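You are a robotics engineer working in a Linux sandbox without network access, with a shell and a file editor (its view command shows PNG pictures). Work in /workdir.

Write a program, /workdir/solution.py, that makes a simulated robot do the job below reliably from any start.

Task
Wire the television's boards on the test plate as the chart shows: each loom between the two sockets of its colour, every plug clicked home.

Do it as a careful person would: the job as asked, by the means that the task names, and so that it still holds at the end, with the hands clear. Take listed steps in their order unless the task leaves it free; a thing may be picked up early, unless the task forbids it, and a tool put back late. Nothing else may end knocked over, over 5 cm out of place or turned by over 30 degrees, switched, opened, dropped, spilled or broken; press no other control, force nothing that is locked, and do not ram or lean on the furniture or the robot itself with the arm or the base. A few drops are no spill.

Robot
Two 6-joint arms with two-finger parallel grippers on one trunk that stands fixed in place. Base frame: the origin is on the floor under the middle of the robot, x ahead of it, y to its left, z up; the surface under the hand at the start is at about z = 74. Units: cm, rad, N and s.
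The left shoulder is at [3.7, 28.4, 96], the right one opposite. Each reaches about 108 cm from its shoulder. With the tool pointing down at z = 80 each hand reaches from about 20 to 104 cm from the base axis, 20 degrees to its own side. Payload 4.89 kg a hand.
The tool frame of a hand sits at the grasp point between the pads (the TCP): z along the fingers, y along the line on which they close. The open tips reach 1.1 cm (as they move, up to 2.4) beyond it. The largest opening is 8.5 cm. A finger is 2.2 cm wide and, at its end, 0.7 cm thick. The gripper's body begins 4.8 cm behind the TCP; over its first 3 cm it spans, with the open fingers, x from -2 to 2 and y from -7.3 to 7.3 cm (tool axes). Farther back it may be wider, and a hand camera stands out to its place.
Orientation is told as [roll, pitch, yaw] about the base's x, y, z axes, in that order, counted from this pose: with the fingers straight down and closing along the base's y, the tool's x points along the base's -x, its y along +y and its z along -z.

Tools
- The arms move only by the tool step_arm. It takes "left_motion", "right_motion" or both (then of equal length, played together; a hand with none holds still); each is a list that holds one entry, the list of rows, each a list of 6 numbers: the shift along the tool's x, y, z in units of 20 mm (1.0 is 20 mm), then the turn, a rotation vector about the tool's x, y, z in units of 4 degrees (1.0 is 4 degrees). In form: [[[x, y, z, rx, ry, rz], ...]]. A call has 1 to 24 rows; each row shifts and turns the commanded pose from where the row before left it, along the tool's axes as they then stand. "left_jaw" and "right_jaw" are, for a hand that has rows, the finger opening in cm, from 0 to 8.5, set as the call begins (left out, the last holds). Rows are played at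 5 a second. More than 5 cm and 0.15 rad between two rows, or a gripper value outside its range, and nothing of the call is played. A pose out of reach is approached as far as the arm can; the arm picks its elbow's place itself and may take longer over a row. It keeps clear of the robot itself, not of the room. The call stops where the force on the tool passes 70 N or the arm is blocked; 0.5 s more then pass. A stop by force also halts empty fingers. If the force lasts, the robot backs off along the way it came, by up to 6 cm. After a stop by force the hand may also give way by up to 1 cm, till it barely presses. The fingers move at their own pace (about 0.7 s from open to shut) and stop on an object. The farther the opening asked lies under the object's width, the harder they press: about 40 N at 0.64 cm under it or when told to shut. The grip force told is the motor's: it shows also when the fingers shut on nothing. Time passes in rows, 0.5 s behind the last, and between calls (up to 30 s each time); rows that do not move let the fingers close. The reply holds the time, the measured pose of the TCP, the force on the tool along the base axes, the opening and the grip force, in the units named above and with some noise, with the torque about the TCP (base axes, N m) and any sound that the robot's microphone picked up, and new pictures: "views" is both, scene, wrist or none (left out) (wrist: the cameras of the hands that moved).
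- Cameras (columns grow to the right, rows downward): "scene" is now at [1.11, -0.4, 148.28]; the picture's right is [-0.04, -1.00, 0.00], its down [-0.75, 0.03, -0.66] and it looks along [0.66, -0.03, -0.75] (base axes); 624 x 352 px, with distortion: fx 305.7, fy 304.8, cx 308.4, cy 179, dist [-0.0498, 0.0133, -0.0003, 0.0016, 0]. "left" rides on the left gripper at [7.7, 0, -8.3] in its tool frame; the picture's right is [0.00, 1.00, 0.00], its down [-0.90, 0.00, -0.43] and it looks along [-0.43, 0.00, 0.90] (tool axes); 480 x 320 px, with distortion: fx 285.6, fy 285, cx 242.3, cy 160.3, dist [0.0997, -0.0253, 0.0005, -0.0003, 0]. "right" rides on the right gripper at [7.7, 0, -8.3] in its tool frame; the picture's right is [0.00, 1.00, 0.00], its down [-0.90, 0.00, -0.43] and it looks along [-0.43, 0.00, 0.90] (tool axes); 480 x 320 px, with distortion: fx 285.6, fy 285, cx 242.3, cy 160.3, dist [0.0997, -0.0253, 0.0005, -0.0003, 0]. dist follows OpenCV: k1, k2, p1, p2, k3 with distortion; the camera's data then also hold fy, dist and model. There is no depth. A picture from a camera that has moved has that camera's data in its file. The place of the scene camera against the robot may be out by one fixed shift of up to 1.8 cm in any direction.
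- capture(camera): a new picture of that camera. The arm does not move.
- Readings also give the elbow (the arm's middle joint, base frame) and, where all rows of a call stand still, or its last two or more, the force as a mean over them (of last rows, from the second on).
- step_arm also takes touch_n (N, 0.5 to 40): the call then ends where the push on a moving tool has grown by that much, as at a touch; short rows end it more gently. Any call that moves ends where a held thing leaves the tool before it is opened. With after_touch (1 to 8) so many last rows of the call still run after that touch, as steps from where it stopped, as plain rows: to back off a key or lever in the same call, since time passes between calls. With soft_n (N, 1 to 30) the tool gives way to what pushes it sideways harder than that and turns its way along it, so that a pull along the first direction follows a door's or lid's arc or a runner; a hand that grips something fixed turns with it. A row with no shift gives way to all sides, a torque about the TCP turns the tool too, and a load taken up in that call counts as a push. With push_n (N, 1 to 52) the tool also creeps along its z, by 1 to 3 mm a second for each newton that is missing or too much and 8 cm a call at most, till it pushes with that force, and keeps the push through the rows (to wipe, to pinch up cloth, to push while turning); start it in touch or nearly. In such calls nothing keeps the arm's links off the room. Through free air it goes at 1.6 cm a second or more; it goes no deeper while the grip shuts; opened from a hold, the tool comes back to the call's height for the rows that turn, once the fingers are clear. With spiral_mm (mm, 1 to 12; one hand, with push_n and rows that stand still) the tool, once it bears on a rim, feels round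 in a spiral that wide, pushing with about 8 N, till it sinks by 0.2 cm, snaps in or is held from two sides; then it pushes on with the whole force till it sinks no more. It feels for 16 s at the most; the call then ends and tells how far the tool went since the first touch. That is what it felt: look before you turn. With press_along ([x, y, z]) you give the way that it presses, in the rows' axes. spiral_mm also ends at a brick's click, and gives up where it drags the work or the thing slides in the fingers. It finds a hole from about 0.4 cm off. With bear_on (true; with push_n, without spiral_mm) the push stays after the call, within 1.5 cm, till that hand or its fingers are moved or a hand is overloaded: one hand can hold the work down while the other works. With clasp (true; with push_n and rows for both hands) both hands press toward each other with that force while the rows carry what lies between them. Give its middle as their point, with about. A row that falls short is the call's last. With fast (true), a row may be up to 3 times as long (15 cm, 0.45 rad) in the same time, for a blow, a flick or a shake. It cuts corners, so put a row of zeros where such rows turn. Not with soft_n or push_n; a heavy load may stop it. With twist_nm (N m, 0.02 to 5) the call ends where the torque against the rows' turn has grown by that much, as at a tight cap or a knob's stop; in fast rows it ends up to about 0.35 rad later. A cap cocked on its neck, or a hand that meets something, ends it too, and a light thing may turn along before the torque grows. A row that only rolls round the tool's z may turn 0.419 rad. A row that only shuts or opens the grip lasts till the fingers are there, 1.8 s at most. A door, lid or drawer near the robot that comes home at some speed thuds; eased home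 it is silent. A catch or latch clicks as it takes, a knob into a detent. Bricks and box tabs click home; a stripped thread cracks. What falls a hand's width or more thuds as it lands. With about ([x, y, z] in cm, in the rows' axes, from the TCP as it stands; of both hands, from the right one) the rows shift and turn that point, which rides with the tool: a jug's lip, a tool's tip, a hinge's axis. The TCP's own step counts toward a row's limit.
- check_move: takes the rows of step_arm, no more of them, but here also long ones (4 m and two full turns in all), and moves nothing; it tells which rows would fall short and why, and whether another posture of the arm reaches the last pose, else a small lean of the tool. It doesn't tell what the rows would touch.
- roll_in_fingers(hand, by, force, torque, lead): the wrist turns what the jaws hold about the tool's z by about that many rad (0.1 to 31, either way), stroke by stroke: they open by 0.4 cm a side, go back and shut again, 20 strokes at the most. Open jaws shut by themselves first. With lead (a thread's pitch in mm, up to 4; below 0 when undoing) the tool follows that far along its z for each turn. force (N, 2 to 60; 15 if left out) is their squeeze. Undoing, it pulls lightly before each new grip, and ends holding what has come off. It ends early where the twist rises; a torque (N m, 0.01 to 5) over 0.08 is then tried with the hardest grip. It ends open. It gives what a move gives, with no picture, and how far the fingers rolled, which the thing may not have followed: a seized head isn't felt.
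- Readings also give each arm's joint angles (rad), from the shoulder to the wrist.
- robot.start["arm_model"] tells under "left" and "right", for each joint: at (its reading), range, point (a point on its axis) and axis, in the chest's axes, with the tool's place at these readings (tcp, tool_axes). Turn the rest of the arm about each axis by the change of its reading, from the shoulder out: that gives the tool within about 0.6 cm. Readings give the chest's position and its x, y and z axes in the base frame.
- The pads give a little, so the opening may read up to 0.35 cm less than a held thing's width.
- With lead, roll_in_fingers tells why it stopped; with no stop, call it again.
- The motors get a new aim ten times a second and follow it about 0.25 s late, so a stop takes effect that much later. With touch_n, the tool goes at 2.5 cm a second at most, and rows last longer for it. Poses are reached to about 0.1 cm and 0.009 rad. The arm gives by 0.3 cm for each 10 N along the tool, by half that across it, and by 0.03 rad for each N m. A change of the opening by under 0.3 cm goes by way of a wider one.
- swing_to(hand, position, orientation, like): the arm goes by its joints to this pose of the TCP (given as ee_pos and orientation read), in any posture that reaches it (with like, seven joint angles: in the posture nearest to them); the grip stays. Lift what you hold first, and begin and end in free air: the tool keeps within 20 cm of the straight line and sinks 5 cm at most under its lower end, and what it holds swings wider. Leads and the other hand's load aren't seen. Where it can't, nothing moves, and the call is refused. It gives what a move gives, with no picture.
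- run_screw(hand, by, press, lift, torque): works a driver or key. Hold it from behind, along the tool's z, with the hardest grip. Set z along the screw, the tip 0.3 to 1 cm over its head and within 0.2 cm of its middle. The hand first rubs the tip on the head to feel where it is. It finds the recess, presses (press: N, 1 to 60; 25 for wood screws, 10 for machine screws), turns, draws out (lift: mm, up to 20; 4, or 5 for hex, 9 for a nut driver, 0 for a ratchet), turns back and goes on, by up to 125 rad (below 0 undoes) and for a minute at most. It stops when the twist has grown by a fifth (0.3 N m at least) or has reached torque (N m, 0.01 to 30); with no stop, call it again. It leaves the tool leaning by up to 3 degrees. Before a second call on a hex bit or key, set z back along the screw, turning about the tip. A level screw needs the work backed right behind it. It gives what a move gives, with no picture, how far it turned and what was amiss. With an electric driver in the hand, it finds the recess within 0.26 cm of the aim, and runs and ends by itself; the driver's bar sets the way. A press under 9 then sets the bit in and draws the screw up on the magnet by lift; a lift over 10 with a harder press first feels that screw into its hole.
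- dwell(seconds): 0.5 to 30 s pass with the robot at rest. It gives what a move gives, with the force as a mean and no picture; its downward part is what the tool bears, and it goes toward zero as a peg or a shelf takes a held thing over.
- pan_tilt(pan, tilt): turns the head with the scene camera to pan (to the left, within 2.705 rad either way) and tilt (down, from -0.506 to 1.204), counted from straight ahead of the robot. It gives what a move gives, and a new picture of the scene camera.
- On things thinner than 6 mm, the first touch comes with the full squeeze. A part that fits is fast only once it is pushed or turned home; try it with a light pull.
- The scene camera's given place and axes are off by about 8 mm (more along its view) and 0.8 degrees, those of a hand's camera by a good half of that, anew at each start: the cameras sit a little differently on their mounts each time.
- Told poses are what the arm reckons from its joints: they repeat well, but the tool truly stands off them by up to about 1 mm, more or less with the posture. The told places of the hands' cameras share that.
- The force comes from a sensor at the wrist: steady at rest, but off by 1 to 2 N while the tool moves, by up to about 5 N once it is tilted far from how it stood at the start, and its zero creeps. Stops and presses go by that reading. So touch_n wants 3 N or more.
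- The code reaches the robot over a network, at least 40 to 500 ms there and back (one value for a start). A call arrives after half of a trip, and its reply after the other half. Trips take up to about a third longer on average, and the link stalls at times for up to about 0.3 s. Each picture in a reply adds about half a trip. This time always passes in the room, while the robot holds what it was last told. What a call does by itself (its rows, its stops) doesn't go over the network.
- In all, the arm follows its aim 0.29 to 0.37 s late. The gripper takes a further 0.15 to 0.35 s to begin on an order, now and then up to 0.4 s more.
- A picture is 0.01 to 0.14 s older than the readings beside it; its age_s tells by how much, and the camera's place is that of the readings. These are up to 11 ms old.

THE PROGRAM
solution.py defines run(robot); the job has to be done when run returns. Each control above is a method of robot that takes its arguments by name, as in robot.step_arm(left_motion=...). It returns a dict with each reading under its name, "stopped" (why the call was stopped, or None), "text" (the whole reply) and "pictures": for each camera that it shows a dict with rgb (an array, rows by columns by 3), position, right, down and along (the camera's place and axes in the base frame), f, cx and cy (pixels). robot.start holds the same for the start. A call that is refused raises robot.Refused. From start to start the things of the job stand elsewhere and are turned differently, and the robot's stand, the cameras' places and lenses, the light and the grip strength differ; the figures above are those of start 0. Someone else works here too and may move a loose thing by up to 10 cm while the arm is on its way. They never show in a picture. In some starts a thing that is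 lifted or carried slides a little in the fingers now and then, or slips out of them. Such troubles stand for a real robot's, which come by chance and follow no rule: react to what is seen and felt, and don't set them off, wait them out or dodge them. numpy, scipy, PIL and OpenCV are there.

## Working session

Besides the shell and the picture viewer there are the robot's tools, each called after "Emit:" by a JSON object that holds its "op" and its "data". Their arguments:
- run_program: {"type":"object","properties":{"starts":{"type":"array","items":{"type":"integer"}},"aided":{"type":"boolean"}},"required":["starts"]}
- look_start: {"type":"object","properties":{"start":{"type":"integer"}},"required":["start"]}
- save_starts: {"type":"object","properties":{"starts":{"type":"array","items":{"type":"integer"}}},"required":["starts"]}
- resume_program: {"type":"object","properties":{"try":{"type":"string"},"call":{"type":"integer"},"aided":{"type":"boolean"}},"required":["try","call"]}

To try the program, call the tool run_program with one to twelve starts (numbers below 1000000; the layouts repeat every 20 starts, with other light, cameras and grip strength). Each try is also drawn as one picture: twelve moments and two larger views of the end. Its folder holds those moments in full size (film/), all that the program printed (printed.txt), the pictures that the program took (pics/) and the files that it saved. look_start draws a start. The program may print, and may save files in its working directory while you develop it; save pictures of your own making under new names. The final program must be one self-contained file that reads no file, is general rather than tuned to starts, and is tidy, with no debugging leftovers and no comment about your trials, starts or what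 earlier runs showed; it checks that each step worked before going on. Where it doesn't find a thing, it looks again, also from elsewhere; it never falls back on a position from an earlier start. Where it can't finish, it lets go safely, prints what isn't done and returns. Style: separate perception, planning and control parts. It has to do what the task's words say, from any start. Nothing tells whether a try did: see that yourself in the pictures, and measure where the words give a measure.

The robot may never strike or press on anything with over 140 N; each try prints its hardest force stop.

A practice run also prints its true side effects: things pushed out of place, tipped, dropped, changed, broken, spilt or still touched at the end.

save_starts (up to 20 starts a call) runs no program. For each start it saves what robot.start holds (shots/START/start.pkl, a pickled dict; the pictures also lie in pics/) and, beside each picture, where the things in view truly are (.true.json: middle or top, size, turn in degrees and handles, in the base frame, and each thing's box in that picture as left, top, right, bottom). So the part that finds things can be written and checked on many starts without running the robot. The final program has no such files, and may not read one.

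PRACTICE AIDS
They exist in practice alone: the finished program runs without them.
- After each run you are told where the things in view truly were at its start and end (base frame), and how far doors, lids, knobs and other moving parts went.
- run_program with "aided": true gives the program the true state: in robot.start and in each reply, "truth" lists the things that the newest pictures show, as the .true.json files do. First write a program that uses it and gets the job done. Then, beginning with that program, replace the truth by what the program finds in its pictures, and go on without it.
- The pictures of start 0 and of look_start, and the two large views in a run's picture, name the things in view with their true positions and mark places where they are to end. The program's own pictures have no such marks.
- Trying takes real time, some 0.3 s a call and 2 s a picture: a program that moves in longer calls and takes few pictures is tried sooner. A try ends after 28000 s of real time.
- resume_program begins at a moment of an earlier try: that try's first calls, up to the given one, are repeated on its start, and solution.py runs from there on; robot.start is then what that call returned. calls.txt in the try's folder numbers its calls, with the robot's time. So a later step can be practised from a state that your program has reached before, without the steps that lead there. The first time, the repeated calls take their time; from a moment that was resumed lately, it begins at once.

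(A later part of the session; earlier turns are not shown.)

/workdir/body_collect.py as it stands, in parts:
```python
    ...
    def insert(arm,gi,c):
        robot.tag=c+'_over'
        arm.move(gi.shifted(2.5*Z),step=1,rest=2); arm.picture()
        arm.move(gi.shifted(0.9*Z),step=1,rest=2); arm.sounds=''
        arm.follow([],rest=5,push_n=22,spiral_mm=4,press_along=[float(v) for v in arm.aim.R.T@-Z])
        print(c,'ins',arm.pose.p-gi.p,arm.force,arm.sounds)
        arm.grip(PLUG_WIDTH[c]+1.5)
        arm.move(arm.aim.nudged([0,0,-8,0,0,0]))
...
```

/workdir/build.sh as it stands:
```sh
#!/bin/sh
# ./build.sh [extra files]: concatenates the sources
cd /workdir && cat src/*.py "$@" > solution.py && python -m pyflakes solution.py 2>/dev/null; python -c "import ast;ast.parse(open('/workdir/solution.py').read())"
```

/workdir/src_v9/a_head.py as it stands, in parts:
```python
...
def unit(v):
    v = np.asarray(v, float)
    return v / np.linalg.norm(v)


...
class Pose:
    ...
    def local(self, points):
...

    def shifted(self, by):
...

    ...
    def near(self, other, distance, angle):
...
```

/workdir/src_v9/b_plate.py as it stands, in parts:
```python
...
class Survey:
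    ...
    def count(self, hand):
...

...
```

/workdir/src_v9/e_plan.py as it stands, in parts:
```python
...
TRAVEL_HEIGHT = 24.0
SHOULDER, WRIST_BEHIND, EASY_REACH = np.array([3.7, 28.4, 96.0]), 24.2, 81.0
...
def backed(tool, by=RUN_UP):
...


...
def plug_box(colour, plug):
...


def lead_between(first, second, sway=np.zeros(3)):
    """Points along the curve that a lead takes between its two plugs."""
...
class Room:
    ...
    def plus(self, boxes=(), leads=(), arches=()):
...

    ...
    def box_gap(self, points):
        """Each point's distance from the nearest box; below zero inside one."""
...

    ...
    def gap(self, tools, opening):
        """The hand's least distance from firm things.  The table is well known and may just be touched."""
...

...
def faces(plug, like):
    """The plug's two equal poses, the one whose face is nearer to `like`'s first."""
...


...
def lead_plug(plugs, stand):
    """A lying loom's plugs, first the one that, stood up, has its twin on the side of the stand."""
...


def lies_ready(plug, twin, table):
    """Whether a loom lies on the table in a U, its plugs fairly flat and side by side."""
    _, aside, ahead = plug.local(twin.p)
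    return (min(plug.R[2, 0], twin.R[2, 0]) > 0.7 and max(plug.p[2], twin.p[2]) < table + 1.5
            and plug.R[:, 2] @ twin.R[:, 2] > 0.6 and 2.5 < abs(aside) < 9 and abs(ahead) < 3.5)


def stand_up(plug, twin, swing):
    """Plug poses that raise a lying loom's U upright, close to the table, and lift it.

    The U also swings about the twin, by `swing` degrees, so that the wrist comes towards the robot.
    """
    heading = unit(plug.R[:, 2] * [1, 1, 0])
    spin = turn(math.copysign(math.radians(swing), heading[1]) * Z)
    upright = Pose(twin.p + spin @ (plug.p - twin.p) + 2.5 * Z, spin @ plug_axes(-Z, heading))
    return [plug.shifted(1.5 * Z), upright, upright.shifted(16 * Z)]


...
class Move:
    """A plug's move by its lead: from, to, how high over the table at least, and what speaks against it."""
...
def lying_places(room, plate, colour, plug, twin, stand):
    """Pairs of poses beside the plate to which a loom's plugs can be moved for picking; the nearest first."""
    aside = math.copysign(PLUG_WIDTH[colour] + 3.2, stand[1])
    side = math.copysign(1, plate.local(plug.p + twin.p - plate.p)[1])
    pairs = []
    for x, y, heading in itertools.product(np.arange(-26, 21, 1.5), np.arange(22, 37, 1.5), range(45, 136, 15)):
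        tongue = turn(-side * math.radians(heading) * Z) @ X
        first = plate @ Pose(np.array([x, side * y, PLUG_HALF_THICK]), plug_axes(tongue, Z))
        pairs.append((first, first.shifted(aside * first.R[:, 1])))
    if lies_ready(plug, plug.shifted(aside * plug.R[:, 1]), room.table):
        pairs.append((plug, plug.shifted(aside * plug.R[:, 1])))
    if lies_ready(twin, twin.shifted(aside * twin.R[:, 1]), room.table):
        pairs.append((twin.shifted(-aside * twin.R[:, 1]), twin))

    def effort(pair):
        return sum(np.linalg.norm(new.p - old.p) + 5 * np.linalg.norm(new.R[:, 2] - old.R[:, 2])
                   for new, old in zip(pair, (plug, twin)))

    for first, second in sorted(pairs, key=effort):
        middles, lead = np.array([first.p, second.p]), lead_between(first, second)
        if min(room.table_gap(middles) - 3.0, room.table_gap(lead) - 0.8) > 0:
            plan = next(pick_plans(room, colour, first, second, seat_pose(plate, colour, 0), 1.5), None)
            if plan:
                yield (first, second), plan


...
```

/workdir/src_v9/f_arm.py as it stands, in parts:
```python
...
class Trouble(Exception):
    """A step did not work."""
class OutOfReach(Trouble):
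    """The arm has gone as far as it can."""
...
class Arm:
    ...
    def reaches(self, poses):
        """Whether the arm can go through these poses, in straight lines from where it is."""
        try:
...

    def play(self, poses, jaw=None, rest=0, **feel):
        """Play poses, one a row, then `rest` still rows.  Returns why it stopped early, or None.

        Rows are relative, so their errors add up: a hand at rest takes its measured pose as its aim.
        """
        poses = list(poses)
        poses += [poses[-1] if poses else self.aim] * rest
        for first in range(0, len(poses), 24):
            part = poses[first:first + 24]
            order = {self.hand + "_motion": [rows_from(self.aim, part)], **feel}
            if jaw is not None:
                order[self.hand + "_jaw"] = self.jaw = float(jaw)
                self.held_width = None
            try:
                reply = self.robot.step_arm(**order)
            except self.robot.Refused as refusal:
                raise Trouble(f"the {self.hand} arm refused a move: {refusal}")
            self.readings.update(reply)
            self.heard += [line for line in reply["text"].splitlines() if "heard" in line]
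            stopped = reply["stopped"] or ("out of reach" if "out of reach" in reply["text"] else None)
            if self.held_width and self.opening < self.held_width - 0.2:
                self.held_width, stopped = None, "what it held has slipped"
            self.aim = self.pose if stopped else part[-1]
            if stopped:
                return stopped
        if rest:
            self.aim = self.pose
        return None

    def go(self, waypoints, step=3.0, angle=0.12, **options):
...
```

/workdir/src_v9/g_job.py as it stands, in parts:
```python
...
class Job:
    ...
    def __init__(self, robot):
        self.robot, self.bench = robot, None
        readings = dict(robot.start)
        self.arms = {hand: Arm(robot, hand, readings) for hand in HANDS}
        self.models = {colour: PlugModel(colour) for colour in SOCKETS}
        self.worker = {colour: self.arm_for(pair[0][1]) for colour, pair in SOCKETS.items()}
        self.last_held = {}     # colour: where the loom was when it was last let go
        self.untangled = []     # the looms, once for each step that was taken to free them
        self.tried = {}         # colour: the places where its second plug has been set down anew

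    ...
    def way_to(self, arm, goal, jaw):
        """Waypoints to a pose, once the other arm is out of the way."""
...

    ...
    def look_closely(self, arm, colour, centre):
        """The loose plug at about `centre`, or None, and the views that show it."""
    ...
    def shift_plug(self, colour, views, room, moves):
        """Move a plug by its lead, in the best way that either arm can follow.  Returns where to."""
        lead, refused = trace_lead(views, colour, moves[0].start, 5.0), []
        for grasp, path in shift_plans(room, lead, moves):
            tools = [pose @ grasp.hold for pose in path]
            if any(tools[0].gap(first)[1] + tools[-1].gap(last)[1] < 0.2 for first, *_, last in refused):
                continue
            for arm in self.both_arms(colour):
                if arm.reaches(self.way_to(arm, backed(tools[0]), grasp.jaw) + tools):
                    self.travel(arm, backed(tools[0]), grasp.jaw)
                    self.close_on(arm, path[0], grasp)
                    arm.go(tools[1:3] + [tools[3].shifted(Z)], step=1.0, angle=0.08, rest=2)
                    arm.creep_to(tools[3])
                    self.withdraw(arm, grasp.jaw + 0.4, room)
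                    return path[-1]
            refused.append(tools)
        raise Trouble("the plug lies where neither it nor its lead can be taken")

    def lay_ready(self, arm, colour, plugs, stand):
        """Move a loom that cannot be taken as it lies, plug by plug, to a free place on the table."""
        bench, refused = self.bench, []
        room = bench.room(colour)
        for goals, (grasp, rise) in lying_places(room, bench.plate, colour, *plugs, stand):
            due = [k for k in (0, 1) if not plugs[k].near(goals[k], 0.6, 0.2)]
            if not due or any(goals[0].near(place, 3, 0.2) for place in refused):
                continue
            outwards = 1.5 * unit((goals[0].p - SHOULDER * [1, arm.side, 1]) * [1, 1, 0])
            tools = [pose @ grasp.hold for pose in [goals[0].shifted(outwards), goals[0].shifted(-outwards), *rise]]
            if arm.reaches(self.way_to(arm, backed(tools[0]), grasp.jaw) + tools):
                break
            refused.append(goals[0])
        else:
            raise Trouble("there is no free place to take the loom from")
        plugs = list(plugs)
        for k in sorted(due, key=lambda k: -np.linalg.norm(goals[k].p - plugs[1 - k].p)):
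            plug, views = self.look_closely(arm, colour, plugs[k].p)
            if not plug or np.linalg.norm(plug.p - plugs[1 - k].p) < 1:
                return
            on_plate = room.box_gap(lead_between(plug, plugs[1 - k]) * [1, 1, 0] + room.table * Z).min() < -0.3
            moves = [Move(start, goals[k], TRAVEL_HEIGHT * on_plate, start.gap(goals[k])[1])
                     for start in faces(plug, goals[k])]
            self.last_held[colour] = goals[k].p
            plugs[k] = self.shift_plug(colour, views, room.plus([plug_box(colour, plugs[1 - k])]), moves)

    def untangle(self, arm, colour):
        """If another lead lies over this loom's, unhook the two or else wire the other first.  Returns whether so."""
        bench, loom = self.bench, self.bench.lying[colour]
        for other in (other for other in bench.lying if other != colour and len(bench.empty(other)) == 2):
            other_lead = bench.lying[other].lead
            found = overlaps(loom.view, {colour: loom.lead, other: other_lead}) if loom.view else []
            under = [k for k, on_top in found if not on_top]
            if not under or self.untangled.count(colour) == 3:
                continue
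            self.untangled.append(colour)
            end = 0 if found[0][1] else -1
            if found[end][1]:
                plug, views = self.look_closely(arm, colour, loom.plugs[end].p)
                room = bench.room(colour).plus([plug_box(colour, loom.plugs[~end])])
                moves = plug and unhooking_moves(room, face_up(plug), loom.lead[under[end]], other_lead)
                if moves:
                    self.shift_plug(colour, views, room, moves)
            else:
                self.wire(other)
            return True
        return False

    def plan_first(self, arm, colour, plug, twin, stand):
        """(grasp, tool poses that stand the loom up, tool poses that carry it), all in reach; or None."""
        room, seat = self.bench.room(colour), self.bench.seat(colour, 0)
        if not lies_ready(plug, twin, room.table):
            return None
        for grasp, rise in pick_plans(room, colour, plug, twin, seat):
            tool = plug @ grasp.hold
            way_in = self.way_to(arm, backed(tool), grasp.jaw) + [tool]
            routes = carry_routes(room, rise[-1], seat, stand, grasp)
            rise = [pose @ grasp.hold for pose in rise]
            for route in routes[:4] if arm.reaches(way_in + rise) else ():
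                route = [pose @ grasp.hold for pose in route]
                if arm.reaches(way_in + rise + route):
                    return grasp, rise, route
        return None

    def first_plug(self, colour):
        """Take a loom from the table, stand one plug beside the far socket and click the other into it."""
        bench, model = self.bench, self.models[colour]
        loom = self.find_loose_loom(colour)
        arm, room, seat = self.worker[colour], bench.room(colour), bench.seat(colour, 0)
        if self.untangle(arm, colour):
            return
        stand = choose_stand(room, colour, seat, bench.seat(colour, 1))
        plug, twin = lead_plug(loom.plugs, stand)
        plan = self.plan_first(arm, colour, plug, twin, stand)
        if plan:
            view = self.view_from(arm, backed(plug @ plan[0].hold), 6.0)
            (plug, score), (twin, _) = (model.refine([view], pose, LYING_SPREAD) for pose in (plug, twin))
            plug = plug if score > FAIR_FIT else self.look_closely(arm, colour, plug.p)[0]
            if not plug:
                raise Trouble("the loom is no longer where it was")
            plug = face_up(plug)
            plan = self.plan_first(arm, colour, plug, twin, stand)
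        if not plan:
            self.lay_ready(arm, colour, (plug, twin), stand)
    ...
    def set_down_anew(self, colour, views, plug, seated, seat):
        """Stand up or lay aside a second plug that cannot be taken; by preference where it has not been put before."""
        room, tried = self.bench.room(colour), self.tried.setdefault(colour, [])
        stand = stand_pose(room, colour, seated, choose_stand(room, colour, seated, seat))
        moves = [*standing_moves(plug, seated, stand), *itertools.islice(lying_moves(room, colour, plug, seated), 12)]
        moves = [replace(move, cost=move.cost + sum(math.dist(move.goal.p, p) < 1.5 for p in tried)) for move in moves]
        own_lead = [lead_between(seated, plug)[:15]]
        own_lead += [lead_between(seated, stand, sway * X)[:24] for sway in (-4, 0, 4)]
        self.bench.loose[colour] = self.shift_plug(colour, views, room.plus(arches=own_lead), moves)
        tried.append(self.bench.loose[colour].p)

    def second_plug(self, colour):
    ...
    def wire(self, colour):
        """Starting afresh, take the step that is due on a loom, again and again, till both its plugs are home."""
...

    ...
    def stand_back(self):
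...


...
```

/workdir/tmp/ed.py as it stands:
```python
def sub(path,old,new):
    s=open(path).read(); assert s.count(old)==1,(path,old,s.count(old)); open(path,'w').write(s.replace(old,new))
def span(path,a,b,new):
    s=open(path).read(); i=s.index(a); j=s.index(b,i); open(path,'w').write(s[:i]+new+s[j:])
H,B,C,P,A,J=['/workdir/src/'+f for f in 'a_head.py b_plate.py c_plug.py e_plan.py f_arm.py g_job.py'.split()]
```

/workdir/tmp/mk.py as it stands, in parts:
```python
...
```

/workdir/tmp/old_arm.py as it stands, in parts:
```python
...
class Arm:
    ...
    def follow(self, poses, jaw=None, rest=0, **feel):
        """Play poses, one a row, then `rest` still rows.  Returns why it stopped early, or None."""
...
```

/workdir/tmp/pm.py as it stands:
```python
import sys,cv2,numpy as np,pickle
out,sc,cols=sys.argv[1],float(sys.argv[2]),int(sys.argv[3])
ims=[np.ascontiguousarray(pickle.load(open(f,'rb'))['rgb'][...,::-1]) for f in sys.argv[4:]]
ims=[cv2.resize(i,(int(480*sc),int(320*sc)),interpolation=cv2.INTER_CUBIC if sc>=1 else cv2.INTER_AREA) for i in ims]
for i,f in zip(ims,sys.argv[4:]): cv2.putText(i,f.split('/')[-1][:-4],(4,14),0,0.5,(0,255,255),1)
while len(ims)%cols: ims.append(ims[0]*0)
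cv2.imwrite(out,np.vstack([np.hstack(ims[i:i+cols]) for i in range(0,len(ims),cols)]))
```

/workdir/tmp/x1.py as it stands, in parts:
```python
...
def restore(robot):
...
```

```bash
cd /workdir; python3 - <<'E'
import sys; sys.path.insert(0,'tmp')
from ed import *
span(J,"    def lay_ready(","    def untangle(",'''    def lying_place(self, arm, colour, plugs, stand):
        """Poses on the table from which a loom can be taken, for the plugs that have to be moved there."""
        bench, refused = self.bench, list(self.bad_places)
        for goals, (grasp, rise) in lying_places(bench.room(colour), bench.plate, colour, *plugs, stand):
            due = {k: goal for k, goal in enumerate(goals) if not plugs[k].near(goal, 0.6, 0.2)}
            if not due or any(goal.near(place, 3, 0.2) for goal in goals for place in refused):
                continue
            outwards = 1.5 * unit((goals[0].p - SHOULDER * [1, arm.side, 1]) * [1, 1, 0])
            tools = [pose @ grasp.hold for pose in [goals[0].shifted(outwards), goals[0].shifted(-outwards), *rise]]
            if arm.reaches(self.way_to(arm, backed(tools[0]), grasp.jaw) + tools):
                return due
            refused.append(goals[0])
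        raise Trouble("there is no free place to take the loom from")

    def lay_ready(self, arm, colour, plugs, stand):
        """Move a loom that cannot be taken as it lies, plug by plug, to a free place on the table.

        One that has been moved before and is still no U may be hooked on itself, so it is lifted clear.
        """
        room, plugs, goals = self.bench.room(colour), list(plugs), self.lying_place(arm, colour, plugs, stand)
        hooked = self.laid.count(colour) % 3 == 1 and not lies_ready(*plugs, room.table)
        self.laid.append(colour)
        for k in sorted(goals, key=lambda k: -np.linalg.norm(goals[k].p - plugs[1 - k].p)):
            plug, views = self.look_closely(arm, colour, plugs[k].p)
            if not plug or np.linalg.norm(plug.p - plugs[1 - k].p) < 1:
                return
            on_plate = room.box_gap(lead_between(plug, plugs[1 - k]) * [1, 1, 0] + room.table * Z).min() < -0.3
            moves = [Move(start, goals[k], TRAVEL_HEIGHT * (on_plate or hooked), start.gap(goals[k])[1])
                     for start in faces(plug, goals[k])]
            self.last_held[colour] = goals[k].p
            try:
                plugs[k] = self.shift_plug(colour, views, room.plus([plug_box(colour, plugs[1 - k])]), moves)
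            except OutOfReach:
                self.bad_places.append(goals[k])
                raise
            if hooked:
                return

''')
sub(J,'raise Trouble("the plug lies where neither','raise OutOfReach("the plug lies where neither')
sub(J,'''        self.tried = {} ''','''        self.laid = []          # the looms, once for each time that they were laid ready
        self.bad_places = []    # the poses on the table to which a plug could not be moved
        self.tried = {} ''')
E
python3 tmp/mk.py runs/075_start31407/p286_look_over.pkl <<'E'
def _run(robot):
    job,b=restore(robot); job.laid=['red']; job.wire('red'); job.stand_back()
E
./build.sh dev.py tmp/x1.py
```

```text
(no output)
```

Emit:
{"op": "resume_program", "data": {"try": "075_start31407", "call": 283, "aided": true}}

```text
start 31407: the program ran to its end; ended at 937 s after 211 calls; force stops 0; side effects: none; picture: runs/077_start31407/film.png
truly, at the start (base frame, cm): red loom middle [62.4, 31.9, 74.3]; red plug middle [61.9, 23.4, 74.5], turned -63.0 degrees; red plug middle [66.4, 24.4, 74.5], turned -126.0 degrees; yellow loom middle [80.8, 31.2, 74.3]; yellow plug middle [76.4, 23.9, 74.5], turned 43.0 degrees; yellow plug middle [80.8, 22.6, 74.5], turned 91.0 degrees; blue loom middle [80.0, -35.5, 74.3]; blue plug middle [75.3, -28.4, 74.5], turned 102.0 degrees; blue plug middle [79.6, -26.9, 74.5], turned 120.0 degrees; green loom middle [63.5, -21.9, 74.3]; green plug middle [57.5, -15.8, 74.5], turned -43.0 degrees; green plug middle [61.5, -13.6, 74.5], turned -75.0 degrees; orange loom middle [91.9, -33.6, 74.3]; orange plug middle [92.6, -25.0, 74.5], turned -9.0 degrees; orange plug middle [96.9, -26.6, 74.5], turned -136.0 degrees
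truly, at the end (base frame, cm): red loom middle [58.4, 31.0, 74.6]; red plug middle [54.3, 32.5, 74.6], turned 131.0 degrees; red plug middle [50.5, 26.4, 74.5], turned 44.0 degrees; yellow loom middle [83.4, 11.5, 84.6]; yellow plug middle [87.9, 13.0, 77.2], turned -179.0 degrees; blue loom middle [79.4, -1.8, 84.4]; blue plug middle [83.5, -1.5, 77.3], turned -180.0 degrees; blue plug middle [76.0, -6.5, 77.2], turned -180.0 degrees; green loom middle [77.9, -12.2, 84.6]; orange loom middle [78.5, -18.5, 84.9]; orange plug middle [73.5, -16.8, 77.2], turned 180.0 degrees; orange plug middle [83.0, -17.0, 77.2], turned 180.0 degrees
red: the plug lies where neither it nor its lead can be taken
red: the plug lies where neither it nor its lead can be taken
red: the plug lies where neither it nor its lead can be taken
```

```bash
cd /workdir; d=runs/077_start31407; grep -v "check:" $d/log.txt | cut -c1-230; python3 tmp/pm.py tmp/m.png 0.8 4 $d/p*look_over.pkl
```

```text
[0] first_plug red
[3] untangle left red
   untangle -> False
   plan_first P([-23.58 29.76 0.50] a[-0.63 0.77 0] n[0 0 1.00]) twin [0 -0.04 -11.29] (-0.3, -9.0) None
[3] lay_ready left red [P([-23.58 29.76 0.50] a[-0.63 0.77 0] n[0 0 1.00]) P([-16.48 20.99 0.50] a[0.36 -0.93 0] n[0 0 1.00])] [-0.30 -9.00]
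[4] look_closely left red [61.93 19.88 74.47]
   look_closely -> [P([-16.44 21.24 0.75] a[0.32 -0.93 -0.16] n[0.08 0.20 -0.98]) [. .]]
   truth [[-16.41 21.21 0.73] y-118 t82, [-23.57 30.05 0.53] y150 t90]
[10] shift_plug 2
[12] close_on left P([-16.44 21.24 0.75] a[0.32 -0.93 -0.16] n[-0.08 -0.20 0.98]) G(slant0 at[-0.40 0 -2.75] play0.55 c0.61)
   opening 0.36 off [-0.06 0 0]
   shift_plug -> P([-17.54 22.54 0.50] a[-0.71 -0.71 0] n[0 0 1.00])
   truth [[-17.50 22.62 0.83] y-60 t89, [-22.50 23.84 0.53] y-27 t90]
[22] first_plug red
[25] untangle left red
   untangle -> False
   plan_first P([-22.55 23.56 0.50] a[-0.89 0.46 0] n[0 0 1.00]) twin [0 1.26 -4.88] (-0.3, -9.0) None
[25] lay_ready left red [P([-22.55 23.56 0.50] a[-0.89 0.46 0] n[0 0 1.00]) P([-17.64 22.43 0.50] a[-0.66 -0.75 0] n[0 0 1.00])] [-0.30 -9.00]
[26] look_closely left red [55.85 22.42 74.47]
   look_closely -> [P([-22.60 23.79 0.50] a[-0.88 0.48 0] n[0 0 1.00]) [. .]]
   truth [[-17.50 22.62 0.83] y-60 t89, [-22.50 23.84 0.53] y-27 t90]
[32] shift_plug 2
   TROUBLE in shift_plug the plug lies where neither it nor its lead can be taken
   TROUBLE in lay_ready the plug lies where neither it nor its lead can be taken
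   TROUBLE in first_plug the plug lies where neither it nor its lead can be taken
[32] let_go
[32] first_plug red
[35] untangle left red
   untangle -> False
   plan_first P([-22.53 23.57 0.50] a[-0.89 0.46 0] n[0 0 1.00]) twin [0 1.25 -4.89] (-0.3, -9.0) None
[35] lay_ready left red [P([-22.53 23.57 0.50] a[-0.89 0.46 0] n[0 0 1.00]) P([-17.61 22.43 0.50] a[-0.67 -0.74 0] n[0 0 1.00])] [-0.30 -9.00]
[36] look_closely left red [55.87 22.43 74.47]
   look_closely -> [P([-22.54 23.78 0.50] a[-0.88 0.48 0] n[0 0 1.00]) [. .]]
   truth [[-17.50 22.62 0.83] y-60 t89, [-22.50 23.84 0.53] y-27 t90]
[42] shift_plug 2
   TROUBLE in shift_plug the plug lies where neither it nor its lead can be taken
   TROUBLE in lay_ready the plug lies where neither it nor its lead can be taken
   TROUBLE in first_plug the plug lies where neither it nor its lead can be taken
[42] let_go
[42] first_plug red
[45] untangle left red
   untangle -> False
   plan_first P([-22.52 23.59 0.50] a[-0.89 0.46 0] n[0 0 1.00]) twin [0 1.26 -4.88] (-0.3, -9.0) None
[45] lay_ready left red [P([-22.52 23.59 0.50] a[-0.89 0.46 0] n[0 0 1.00]) P([-17.62 22.44 0.50] a[-0.67 -0.74 0] n[0 0 1.00])] [-0.30 -9.00]
[46] look_closely left red [55.88 22.45 74.47]
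   look_closely -> [P([-22.53 23.75 0.50] a[-0.88 0.47 0] n[0 0 1.00]) [. .]]
   truth [[-17.50 22.62 0.83] y-60 t89, [-22.50 23.84 0.53] y-27 t90]
[52] shift_plug 2
   TROUBLE in shift_plug the plug lies where neither it nor its lead can be taken
   TROUBLE in lay_ready the plug lies where neither it nor its lead can be taken
   TROUBLE in first_plug the plug lies where neither it nor its lead can be taken
[52] let_go
[52] first_plug red
[55] untangle left red
   untangle -> False
   plan_first P([-22.55 23.55 0.50] a[-0.89 0.46 0] n[0 0 1.00]) twin [0 1.26 -4.87] (-0.3, -9.0) None
[55] lay_ready left red [P([-22.55 23.55 0.50] a[-0.89 0.46 0] n[0 0 1.00]) P([-17.65 22.42 0.50] a[-0.67 -0.74 0] n[0 0 1.00])] [-0.30 -9.00]
[56] look_closely left red [60.76 21.30 74.47]
   look_closely -> [P([-17.51 22.58 0.74] a[-0.67 -0.74 -0.01] n[-0.04 0.05 -1.00]) [. .]]
   truth [[-17.50 22.62 0.83] y-60 t89, [-22.50 23.84 0.53] y-27 t90]
[62] shift_plug 2
[64] close_on left P([-17.51 22.58 0.74] a[-0.67 -0.74 -0.01] n[0.04 -0.05 1.00]) G(slant0 at[-0.40 0 -2.75] play0.55 c0.61)
   opening 0.31 off [0.11 0.03 -0.05]
      [69] ["stopped in row 4 (left hand): the force on the tool changed by as much as was asked; the commanded pose now lies on the row's line, as far along as the tool got"]
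   shift_plug -> P([-16.04 19.54 0.50] a[-0.71 -0.71 0] n[0 0 1.00])
   truth [[-15.42 18.81 0.53] y-103 t85, [-22.60 23.84 0.53] y-26 t90]
[72] look_closely left red [55.85 22.41 74.47]
   look_closely -> [P([-22.61 23.84 0.50] a[-0.95 0.32 0] n[0 0 1.00]) [. .]]
   truth [[-15.42 18.81 0.53] y-103 t85, [-22.60 23.84 0.53] y-26 t90]
[78] shift_plug 2
[80] close_on left P([-22.61 23.84 0.50] a[-0.95 0.32 0] n[0 0 1.00]) G(slant0 at[-0.40 0 -2.75] play0.55 c0.61)
   opening 0.36 off [0.02 0.01 0.02]
   shift_plug -> P([-20 23.50 0.50] a[-0.71 -0.71 0] n[0 0 1.00])
   truth [[-12.68 26.59 0.53] y-59 t86, [-20 23.63 0.53] y114 t90]
[88] first_plug red
[91] untangle left red
   untangle -> False
   plan_first P([-20.05 23.52 0.50] a[-0.78 -0.62 0] n[0 0 1.00]) twin [0 -2.19 -7.57] (-0.3, -9.0) None
[91] lay_ready left red [P([-20.05 23.52 0.50] a[-0.78 -0.62 0] n[0 0 1.00]) P([-12.76 26.49 0.50] a[0.52 -0.85 0] n[0 0 1.00])] [-0.30 -9.00]
[92] look_closely left red [58.34 22.40 74.47]
   look_closely -> [P([-20.11 23.61 0.50] a[-0.78 -0.63 0] n[0 0 1.00]) [. .]]
   truth [[-12.68 26.59 0.53] y-59 t86, [-20 23.63 0.53] y114 t90]
[98] shift_plug 2
[100] close_on left P([-20.11 23.61 0.50] a[-0.78 -0.63 0] n[0 0 1.00]) G(slant0 at[-0.40 0 -2.75] play0.55 c0.61)
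   opening 0.36 off [0.01 -0.01 0.06]
   shift_plug -> P([-20 23.50 0.50] a[0.50 -0.87 0] n[0 0 1.00])
   truth [[-21.66 30.94 0.53] y15 t86, [-20.10 23.53 0.53] y-105 t90]
[108] look_closely left red [65.63 25.40 74.47]
   look_closely -> [None [. . .]]
   truth [[-21.66 30.94 0.53] y15 t86, [-20.10 23.53 0.53] y-105 t90]
[118] first_plug red
[122] untangle left red
   untangle -> False
   plan_first P([-20.14 23.36 0.50] a[0.48 -0.88 0] n[0 0 1.00]) twin [0 -2.06 -7.24] (-0.3, -9.0) None
[122] lay_ready left red [P([-20.14 23.36 0.50] a[0.48 -0.88 0] n[0 0 1.00]) P([-21.84 30.70 0.50] a[0.97 0.23 0] n[0 0 1.00])] [-0.30 -9.00]
[124] look_closely left red [58.26 22.23 74.47]
   look_closely -> [P([-20.16 23.54 0.50] a[0.50 -0.86 0] n[0 0 1.00]) [. .]]
   truth [[-21.66 30.94 0.53] y15 t86, [-20.10 23.53 0.53] y-105 t90]
[130] shift_plug 2
[132] close_on left P([-20.16 23.54 0.50] a[0.50 -0.86 0] n[0 0 1.00]) G(slant0 at[-0.40 0 -2.75] play0.55 c0.61)
   opening 0.36 off [0.08 0.03 0.04]
   shift_plug -> P([-23.00 25.00 0.50] a[0.71 -0.71 0] n[0 0 1.00])
   truth [[-29.37 29.68 0.63] y-144 t95, [-22.89 25.04 0.53] y151 t90]
[144] first_plug red
[147] untangle left red
   untangle -> False
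   plan_first P([-29.55 29.59 0.50] a[-0.85 -0.53 0] n[0 0 1.00]) twin [0 -7.44 -3.05] (-0.3, -9.0) None
[147] lay_ready left red [P([-29.55 29.59 0.50] a[-0.85 -0.53 0] n[0 0 1.00]) P([-23.03 24.89 0.50] a[0.69 -0.73 0] n[0 0 1.00])] [-0.30 -9.00]
[148] look_closely left red [55.36 23.74 74.47]
   look_closely -> [P([-22.98 25.00 0.50] a[0.67 -0.75 0] n[0 0 1.00]) [. .]]
   truth [[-29.37 29.68 0.63] y-144 t95, [-22.89 25.04 0.53] y151 t90]
[154] shift_plug 2
[156] close_on left P([-22.98 25.00 0.50] a[0.67 -0.75 0] n[0 0 1.00]) G(slant0 at[-0.40 0 -2.75] play0.55 c0.61)
   opening 0.31 off [-0.04 -0.03 0]
   shift_plug -> P([-26.59 24.83 0.50] a[-0.85 -0.53 0] n[0 0 1.00])
   truth [[-23.26 31.95 0.73] y128 t98, [-26.39 24.76 0.53] y50 t90]
[165] first_plug red
[168] untangle left red
   untangle -> False
   plan_first P([-23.35 31.67 0.50] a[-0.66 0.75 0] n[0 0 1.00]) twin [0 -7.04 -3.30] (-0.3, -9.0) None
[168] lay_ready left red [P([-23.35 31.67 0.50] a[-0.66 0.75 0] n[0 0 1.00]) P([-26.45 24.54 0.50] a[-0.71 -0.70 0] n[0 0 1.00])] [-0.30 -9.00]
[169] look_closely left red [51.94 23.38 74.47]
   look_closely -> [P([-26.50 24.72 0.50] a[-0.74 -0.68 0] n[0 0 1.00]) [. .]]
   truth [[-23.26 31.95 0.73] y128 t98, [-26.39 24.76 0.53] y50 t90]
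[175] shift_plug 2
[177] close_on left P([-26.50 24.72 0.50] a[-0.74 -0.68 0] n[0 0 1.00]) G(slant0 at[-0.40 0 -2.75] play0.55 c0.61)
   opening 0.36 off [-0.05 -0.02 0.01]
   shift_plug -> P([-27.56 27.97 0.50] a[-0.66 0.75 0] n[0 0 1.00])
   truth [[-19.68 26.33 0.73] y50 t98, [-27.68 27.77 0.53] y-16 t90]
[185] first_plug red
[188] untangle left red
   untangle -> False
   plan_first P([-19.89 26.03 0.50] a[0.61 0.79 0] n[0 0 1.00]) twin [0 -7.08 -3.58] (-0.3, -9.0) None
[188] lay_ready left red [P([-19.89 26.03 0.50] a[0.61 0.79 0] n[0 0 1.00]) P([-27.69 27.53 0.50] a[-0.87 0.49 0] n[0 0 1.00])] [-0.30 -9.00]
[190] look_closely left red [58.49 24.90 74.47]
   look_closely -> [P([-19.68 26.30 0.61] a[0.64 0.76 0.14] n[0.08 0.11 -0.99]) [. .]]
   truth [[-19.68 26.33 0.73] y50 t98, [-27.68 27.77 0.53] y-16 t90]
[196] shift_plug 2
[199] close_on left P([-20.07 26.60 -0.02] a[0.56 0.82 -0.11] n[0.05 0.10 0.99]) G(slant20 at[-0.02 0 -3.78] play0.55 c1.08)
   opening 0.31 off [-0.08 -0.01 0.04]
   shift_plug -> P([-24.94 32.41 0.50] a[-0.87 0.49 0] n[0 0 1.00])
   truth [[-24.05 33.65 0.63] y131 t94, [-27.88 27.57 0.53] y44 t89]
[209] let_go
real time 518 s
```

View /workdir/tmp/m.png

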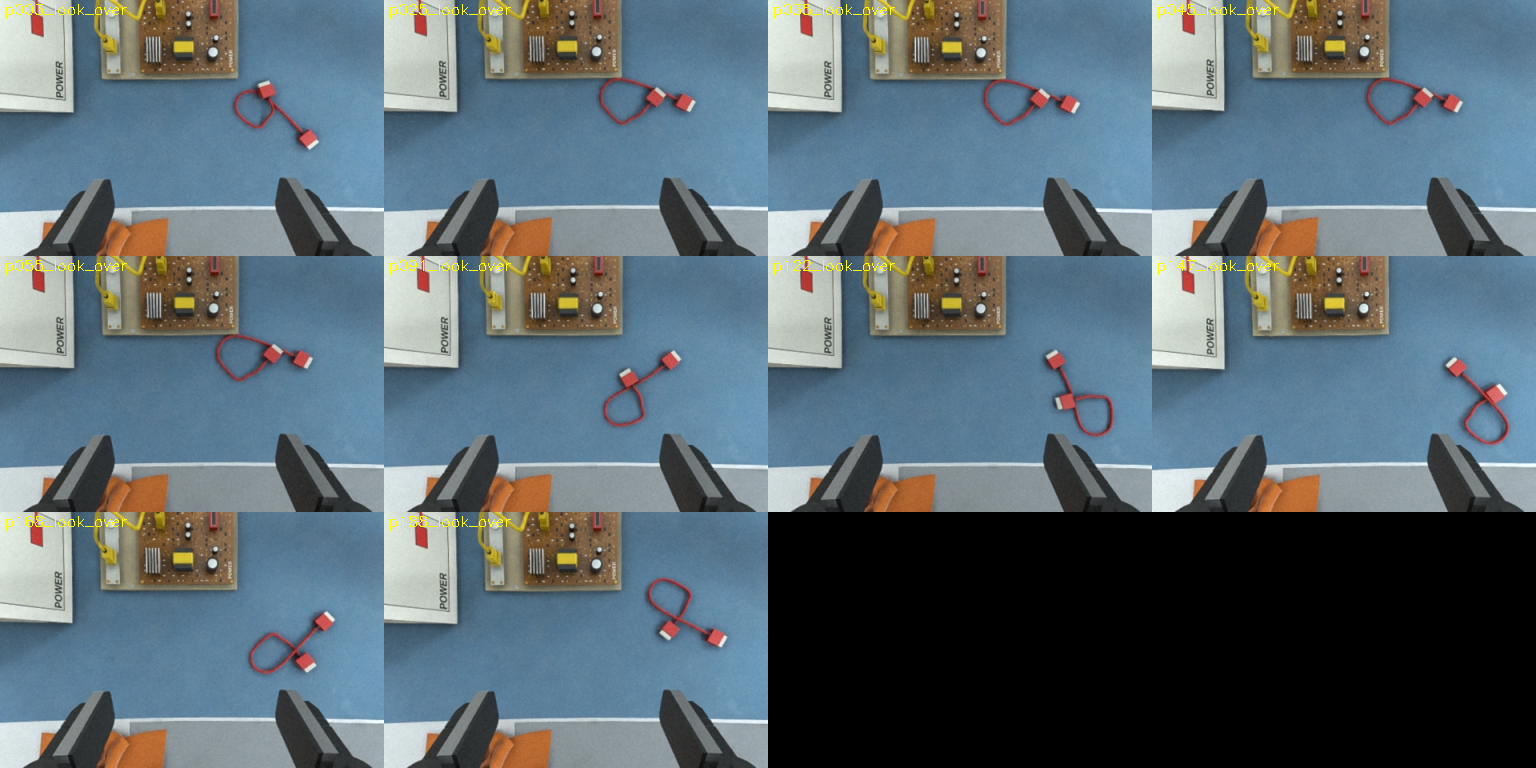

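```bash
cd /workdir; python3 - <<'E'
import sys; sys.path.insert(0,'tmp')
from ed import *
span(J,"    def lying_place(","    def untangle(",'''    def is_bent(self, colour):
        """Whether a loom has been laid ready twice in vain; its lead then keeps a shape of its own."""
        return self.laid.count(colour) > 1

    def lying_place(self, arm, colour, plugs, stand):
        """Poses on the table from which a loom can be taken, for the plugs that have to be moved there."""
        bench, refused = self.bench, []
        for goals, (grasp, rise) in lying_places(bench.room(colour), bench.plate, colour, *plugs, stand):
            due = {k: goal for k, goal in enumerate(goals) if not plugs[k].near(goal, 0.6, 0.2)}
            if not due or any(goals[0].near(place, 3, 0.2) for place in refused + self.bad_places):
                continue
            outwards = 1.5 * unit((goals[0].p - SHOULDER * [1, arm.side, 1]) * [1, 1, 0])
            tools = [pose @ grasp.hold for pose in [goals[0].shifted(outwards), goals[0].shifted(-outwards), *rise]]
            if arm.reaches(self.way_to(arm, backed(tools[0]), grasp.jaw) + tools):
                return goals[0], due
            refused.append(goals[0])
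        raise Trouble("there is no free place to take the loom from")

    def lay_ready(self, arm, colour, plugs, stand):
        """Move a loom that cannot be taken as it lies to a free place: plug by plug or, if it is bent, by one plug."""
        room, plugs, bent = self.bench.room(colour), list(plugs), self.is_bent(colour)
        place, goals = self.lying_place(arm, colour, plugs, stand)
        self.laid.append(colour)
        for k in sorted(goals, key=lambda k: k if bent else -np.linalg.norm(goals[k].p - plugs[1 - k].p)):
            plug, views = self.look_closely(arm, colour, plugs[k].p)
            if not plug or np.linalg.norm(plug.p - plugs[1 - k].p) < 1:
                return
            on_plate = room.box_gap(lead_between(plug, plugs[1 - k]) * [1, 1, 0] + room.table * Z).min() < -0.3
            moves = [Move(start, goals[k], TRAVEL_HEIGHT * on_plate, start.gap(goals[k])[1])
                     for start in faces(plug, goals[k])]
            self.last_held[colour] = goals[k].p
            moved = self.shift_plug(colour, views, room.plus([plug_box(colour, plugs[1 - k])]), moves)
            if not moved:
                self.bad_places.append(place)
            elif bent:
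                return
            plugs[k] = moved or plug

''')
sub(J,'''        raise OutOfReach("the plug lies where neither it nor its lead can be taken")
''','''        return None
''')
sub(J,'in the best way that either arm can follow.  Returns where to."""','in the best way that either arm can follow.  Returns where to, or None."""')
sub(J,'''        self.bench.loose[colour] = self.shift_plug(colour, views, room.plus(arches=own_lead), moves)
        tried.append(self.bench.loose[colour].p)
''','''        moved = self.shift_plug(colour, views, room.plus(arches=own_lead), moves)
        if not moved:
            raise Trouble("the plug lies where neither it nor its lead can be taken")
        self.bench.loose[colour] = moved
        tried.append(moved.p)
''')
sub(J,"self.bad_places = []    # the poses on the table to which a plug could not be moved","self.bad_places = []    # the places on the table to which a loom could not be moved")
sub(J,'''        if not lies_ready(plug, twin, room.table):
            return None
''','''        if not (lies_flat(plug, room.table) if self.is_bent(colour) else lies_ready(plug, twin, room.table)):
            return None
''')
sub(J,'''        plug, twin = lead_plug(loom.plugs, stand)
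''','''        plug, twin = lead_plug(loom.plugs, stand)
        if self.is_bent(colour) and not lies_ready(plug, twin, room.table):
            plug, twin = freer_plug(loom)
''')
span(P,"def lies_ready(","def stand_up(",'''def freer_plug(loom):
    """A lying loom's plugs, first the one that is farther from the other's half of the lead."""
    first, second = map(face_up, loom.plugs)
    near_half, far_half = map(cKDTree, np.array_split(loom.lead, 2))
    return (first, second) if far_half.query(first.p)[0] > near_half.query(second.p)[0] else (second, first)


def lies_flat(plug, table):
    return plug.R[2, 0] > 0.7 and plug.p[2] < table + 1.5


def lies_ready(plug, twin, table):
    """Whether a loom lies on the table in a U, its plugs fairly flat and side by side."""
    _, aside, ahead = plug.local(twin.p)
    return (lies_flat(plug, table) and lies_flat(twin, table)
            and plug.R[:, 2] @ twin.R[:, 2] > 0.6 and 2.5 < abs(aside) < 9 and abs(ahead) < 3.5)


''')
sub(P,'''    if lies_ready(plug, plug.shifted(aside * plug.R[:, 1]), room.table):''','''    if lies_flat(plug, room.table):''')
sub(P,'''    if lies_ready(twin, twin.shifted(aside * twin.R[:, 1]), room.table):''','''    if lies_flat(twin, room.table):''')
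E
python3 tmp/mk.py runs/075_start31407/p286_look_over.pkl <<'E'
def _run(robot):
    job,b=restore(robot); job.laid=['red']*2; job.wire('red'); job.stand_back()
E
./build.sh dev.py tmp/x1.py
```

```text
(no output)
```

Emit:
{"op": "resume_program", "data": {"try": "075_start31407", "call": 283, "aided": true}}

```text
start 31407: the program ran to its end; ended at 768 s after 103 calls; force stops 0; side effects: none; picture: runs/078_start31407/film.png
truly, at the start (base frame, cm): red loom middle [62.4, 31.9, 74.3]; red plug middle [61.9, 23.4, 74.5], turned -63.0 degrees; red plug middle [66.4, 24.4, 74.5], turned -126.0 degrees; yellow loom middle [80.8, 31.2, 74.3]; yellow plug middle [76.4, 23.9, 74.5], turned 43.0 degrees; yellow plug middle [80.8, 22.6, 74.5], turned 91.0 degrees; blue loom middle [80.0, -35.5, 74.3]; blue plug middle [75.3, -28.4, 74.5], turned 102.0 degrees; blue plug middle [79.6, -26.9, 74.5], turned 120.0 degrees; green loom middle [63.5, -21.9, 74.3]; green plug middle [57.5, -15.8, 74.5], turned -43.0 degrees; green plug middle [61.5, -13.6, 74.5], turned -75.0 degrees; orange loom middle [91.9, -33.6, 74.3]; orange plug middle [92.6, -25.0, 74.5], turned -9.0 degrees; orange plug middle [96.9, -26.6, 74.5], turned -136.0 degrees
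truly, at the end (base frame, cm): red loom middle [76.5, 9.2, 79.5]; red plug middle [74.3, 5.5, 76.4], turned -175.0 degrees; red plug middle [71.0, 7.0, 77.2], turned -180.0 degrees; yellow loom middle [83.4, 11.4, 84.6]; yellow plug middle [79.7, 7.0, 77.2], turned -179.0 degrees; yellow plug middle [87.9, 13.0, 77.2], turned -179.0 degrees; blue loom middle [79.4, -1.8, 84.4]; blue plug middle [83.5, -1.5, 77.3], turned -180.0 degrees; blue plug middle [76.0, -6.5, 77.2], turned -180.0 degrees; green loom middle [77.9, -12.2, 84.6]; green plug middle [71.0, -11.5, 77.3], turned -180.0 degrees; orange loom middle [78.5, -18.5, 84.9]; orange plug middle [73.5, -16.8, 77.2], turned 180.0 degrees; orange plug middle [83.0, -17.0, 77.2], turned 180.0 degrees
red: the plug lies where neither it nor its lead can be taken
red: the plug lies where neither it nor its lead can be taken
red: the plug lies where neither it nor its lead can be taken
red: the plug lies where neither it nor its lead can be taken
red: the plug lies where neither it nor its lead can be taken
red: the plug lies where neither it nor its lead can be taken
red: the plug lies where neither it nor its lead can be taken
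red: the plug lies where neither it nor its lead can be taken
```

```bash
cd /workdir; d=runs/078_start31407; grep -v "check:" $d/log.txt | cut -c1-230 | head -60; python3 tmp/pm.py tmp/m.png 1.0 3 $(ls $d/p*.pkl | head -12)
```

```text
[0] first_plug red
[3] untangle left red
   untangle -> False
   plan_first P([-23.59 29.76 0.50] a[-0.64 0.77 0] n[0 0 1.00]) twin [0 -0.08 -11.29] (-0.3, -9.0) swing 0 top 23
   plan_first P([-23.57 29.85 0.50] a[-0.64 0.77 0] n[0 0 1.00]) twin [0 0.03 -11.33] (-0.3, -9.0) swing 0 top 23
[9] close_on left P([-23.57 29.85 0.50] a[-0.64 0.77 0] n[0 0 1.00]) G(slant48 at[0.25 0 -0.16] play0.65 c0.18)
   opening 2.41 off [0.01 -0.03 0.07]
   hang [3.02 4.08 -11.30] [[-7.90 3.07 19.03] y180 t7, [-4.88 7.15 7.73] y147 t74]
[17] plug_in left red 0 G(slant48 at[0.25 0 -0.16] play0.65 c0.18)
   refine 0.72 by [0 -0.04 0.25] [1.00 0 0] P([-7.53 7.95 5.55] a[0 -0.01 -1.00] n[-1.00 0 0]) truth [[-7.58 7.97 5.63] y180 t7]
   press (4,) True went [-0.13 0.04 -1.14] force [2.80 -0.40 -0.60] opening 2.41
   truth [[-4.18 6.55 2.43] y-175 t91, [-7.48 8.07 3.23] y-180 t1]
[23] second_plug red
[23] look_closely left red [70.72 -2.07 78.02]
   look_closely -> [None [. . .]]
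   truth [[-4.18 6.55 2.43] y-175 t91, [-7.48 8.07 3.23] y-180 t0]
[32] search left red [[70.85 2.43 77.66] [56.98 6.93 77.29] [70.98 20.93 77.29] [70.98 -7.07 77.29]] 1
   search -> [P([-4.19 6.53 2.30] a[0.24 -0.96 -0.12] n[0.47 0.22 -0.86])]
   truth [[-4.18 6.55 2.43] y-175 t91, [-7.48 8.07 3.23] y-180 t0]
[45] second_plug red
[45] look_closely left red [74.29 5.48 76.27]
   look_closely -> [P([-4.25 6.52 2.39] a[0.15 -0.99 0] n[0.44 0.07 -0.90]) [. .]]
   truth [[-4.18 6.55 2.43] y-175 t91, [-7.48 8.07 3.23] y-180 t0]
[51] set_down_anew red [. .] P([-4.25 6.52 2.39] a[0.15 -0.99 0] n[0.44 0.07 -0.90]) P([-7.50 8.00 3.32] a[0 0 -1.00] n[-1.00 0 0]) P([-7.50 -0.50 3.32] a[0 0 -1.00] n[-1.00 0 0])
[51] shift_plug 15
   truth [[-4.18 6.55 2.43] y-175 t91, [-7.48 8.07 3.23] y-180 t0]
   TROUBLE in set_down_anew the plug lies where neither it nor its lead can be taken
   TROUBLE in second_plug the plug lies where neither it nor its lead can be taken
[52] let_go
[52] second_plug red
[52] look_closely left red [74.23 5.47 76.36]
   look_closely -> [P([-4.32 6.56 2.48] a[0.21 -0.97 -0.07] n[-0.81 -0.22 0.55]) [. .]]
   truth [[-4.18 6.55 2.43] y-175 t91, [-7.48 8.07 3.23] y-180 t0]
[58] set_down_anew red [. .] P([-4.32 6.56 2.48] a[0.21 -0.97 -0.07] n[-0.81 -0.22 0.55]) P([-7.50 8.00 3.32] a[0 0 -1.00] n[-1.00 0 0]) P([-7.50 -0.50 3.32] a[0 0 -1.00] n[-1.00 0 0])
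[58] shift_plug 15
   truth [[-4.18 6.55 2.43] y-175 t91, [-7.48 8.07 3.23] y-180 t0]
   TROUBLE in set_down_anew the plug lies where neither it nor its lead can be taken
   TROUBLE in second_plug the plug lies where neither it nor its lead can be taken
[59] let_go
[59] second_plug red
[59] look_closely left red [74.17 5.51 76.45]
   look_closely -> [P([-4.29 6.56 2.47] a[0.25 -0.96 -0.11] n[-0.78 -0.27 0.56]) [. .]]
   truth [[-4.18 6.55 2.43] y-175 t91, [-7.48 8.07 3.23] y-180 t0]
[65] set_down_anew red [. .] P([-4.29 6.56 2.47] a[0.25 -0.96 -0.11] n[-0.78 -0.27 0.56]) P([-7.50 8.00 3.32] a[0 0 -1.00] n[-1.00 0 0]) P([-7.50 -0.50 3.32] a[0 0 -1.00] n[-1.00 0 0])
[65] shift_plug 15
   truth [[-4.18 6.55 2.43] y-175 t91, [-7.48 8.07 3.23] y-180 t0]
   TROUBLE in set_down_anew the plug lies where neither it nor its lead can be taken
   TROUBLE in second_plug the plug lies where neither it nor its lead can be taken
[66] let_go
[66] second_plug red
[66] look_closely left red [74.20 5.51 76.44]
   look_closely -> [P([-4.28 6.58 2.46] a[0.22 -0.97 -0.08] n[0.81 0.23 -0.54]) [. .]]
   truth [[-4.18 6.55 2.43] y-175 t91, [-7.48 8.07 3.23] y-180 t0]
[72] set_down_anew red [. .] P([-4.28 6.58 2.46] a[0.22 -0.97 -0.08] n[0.81 0.23 -0.54]) P([-7.50 8.00 3.32] a[0 0 -1.00] n[-1.00 0 0]) P([-7.50 -0.50 3.32] a[0 0 -1.00] n[-1.00 0 0])
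[72] shift_plug 15
   truth [[-4.18 6.55 2.43] y-175 t91, [-7.48 8.07 3.23] y-180 t0]
   TROUBLE in set_down_anew the plug lies where neither it nor its lead can be taken
   TROUBLE in second_plug the plug lies where neither it nor its lead can be taken
[73] let_go
[73] second_plug red
```

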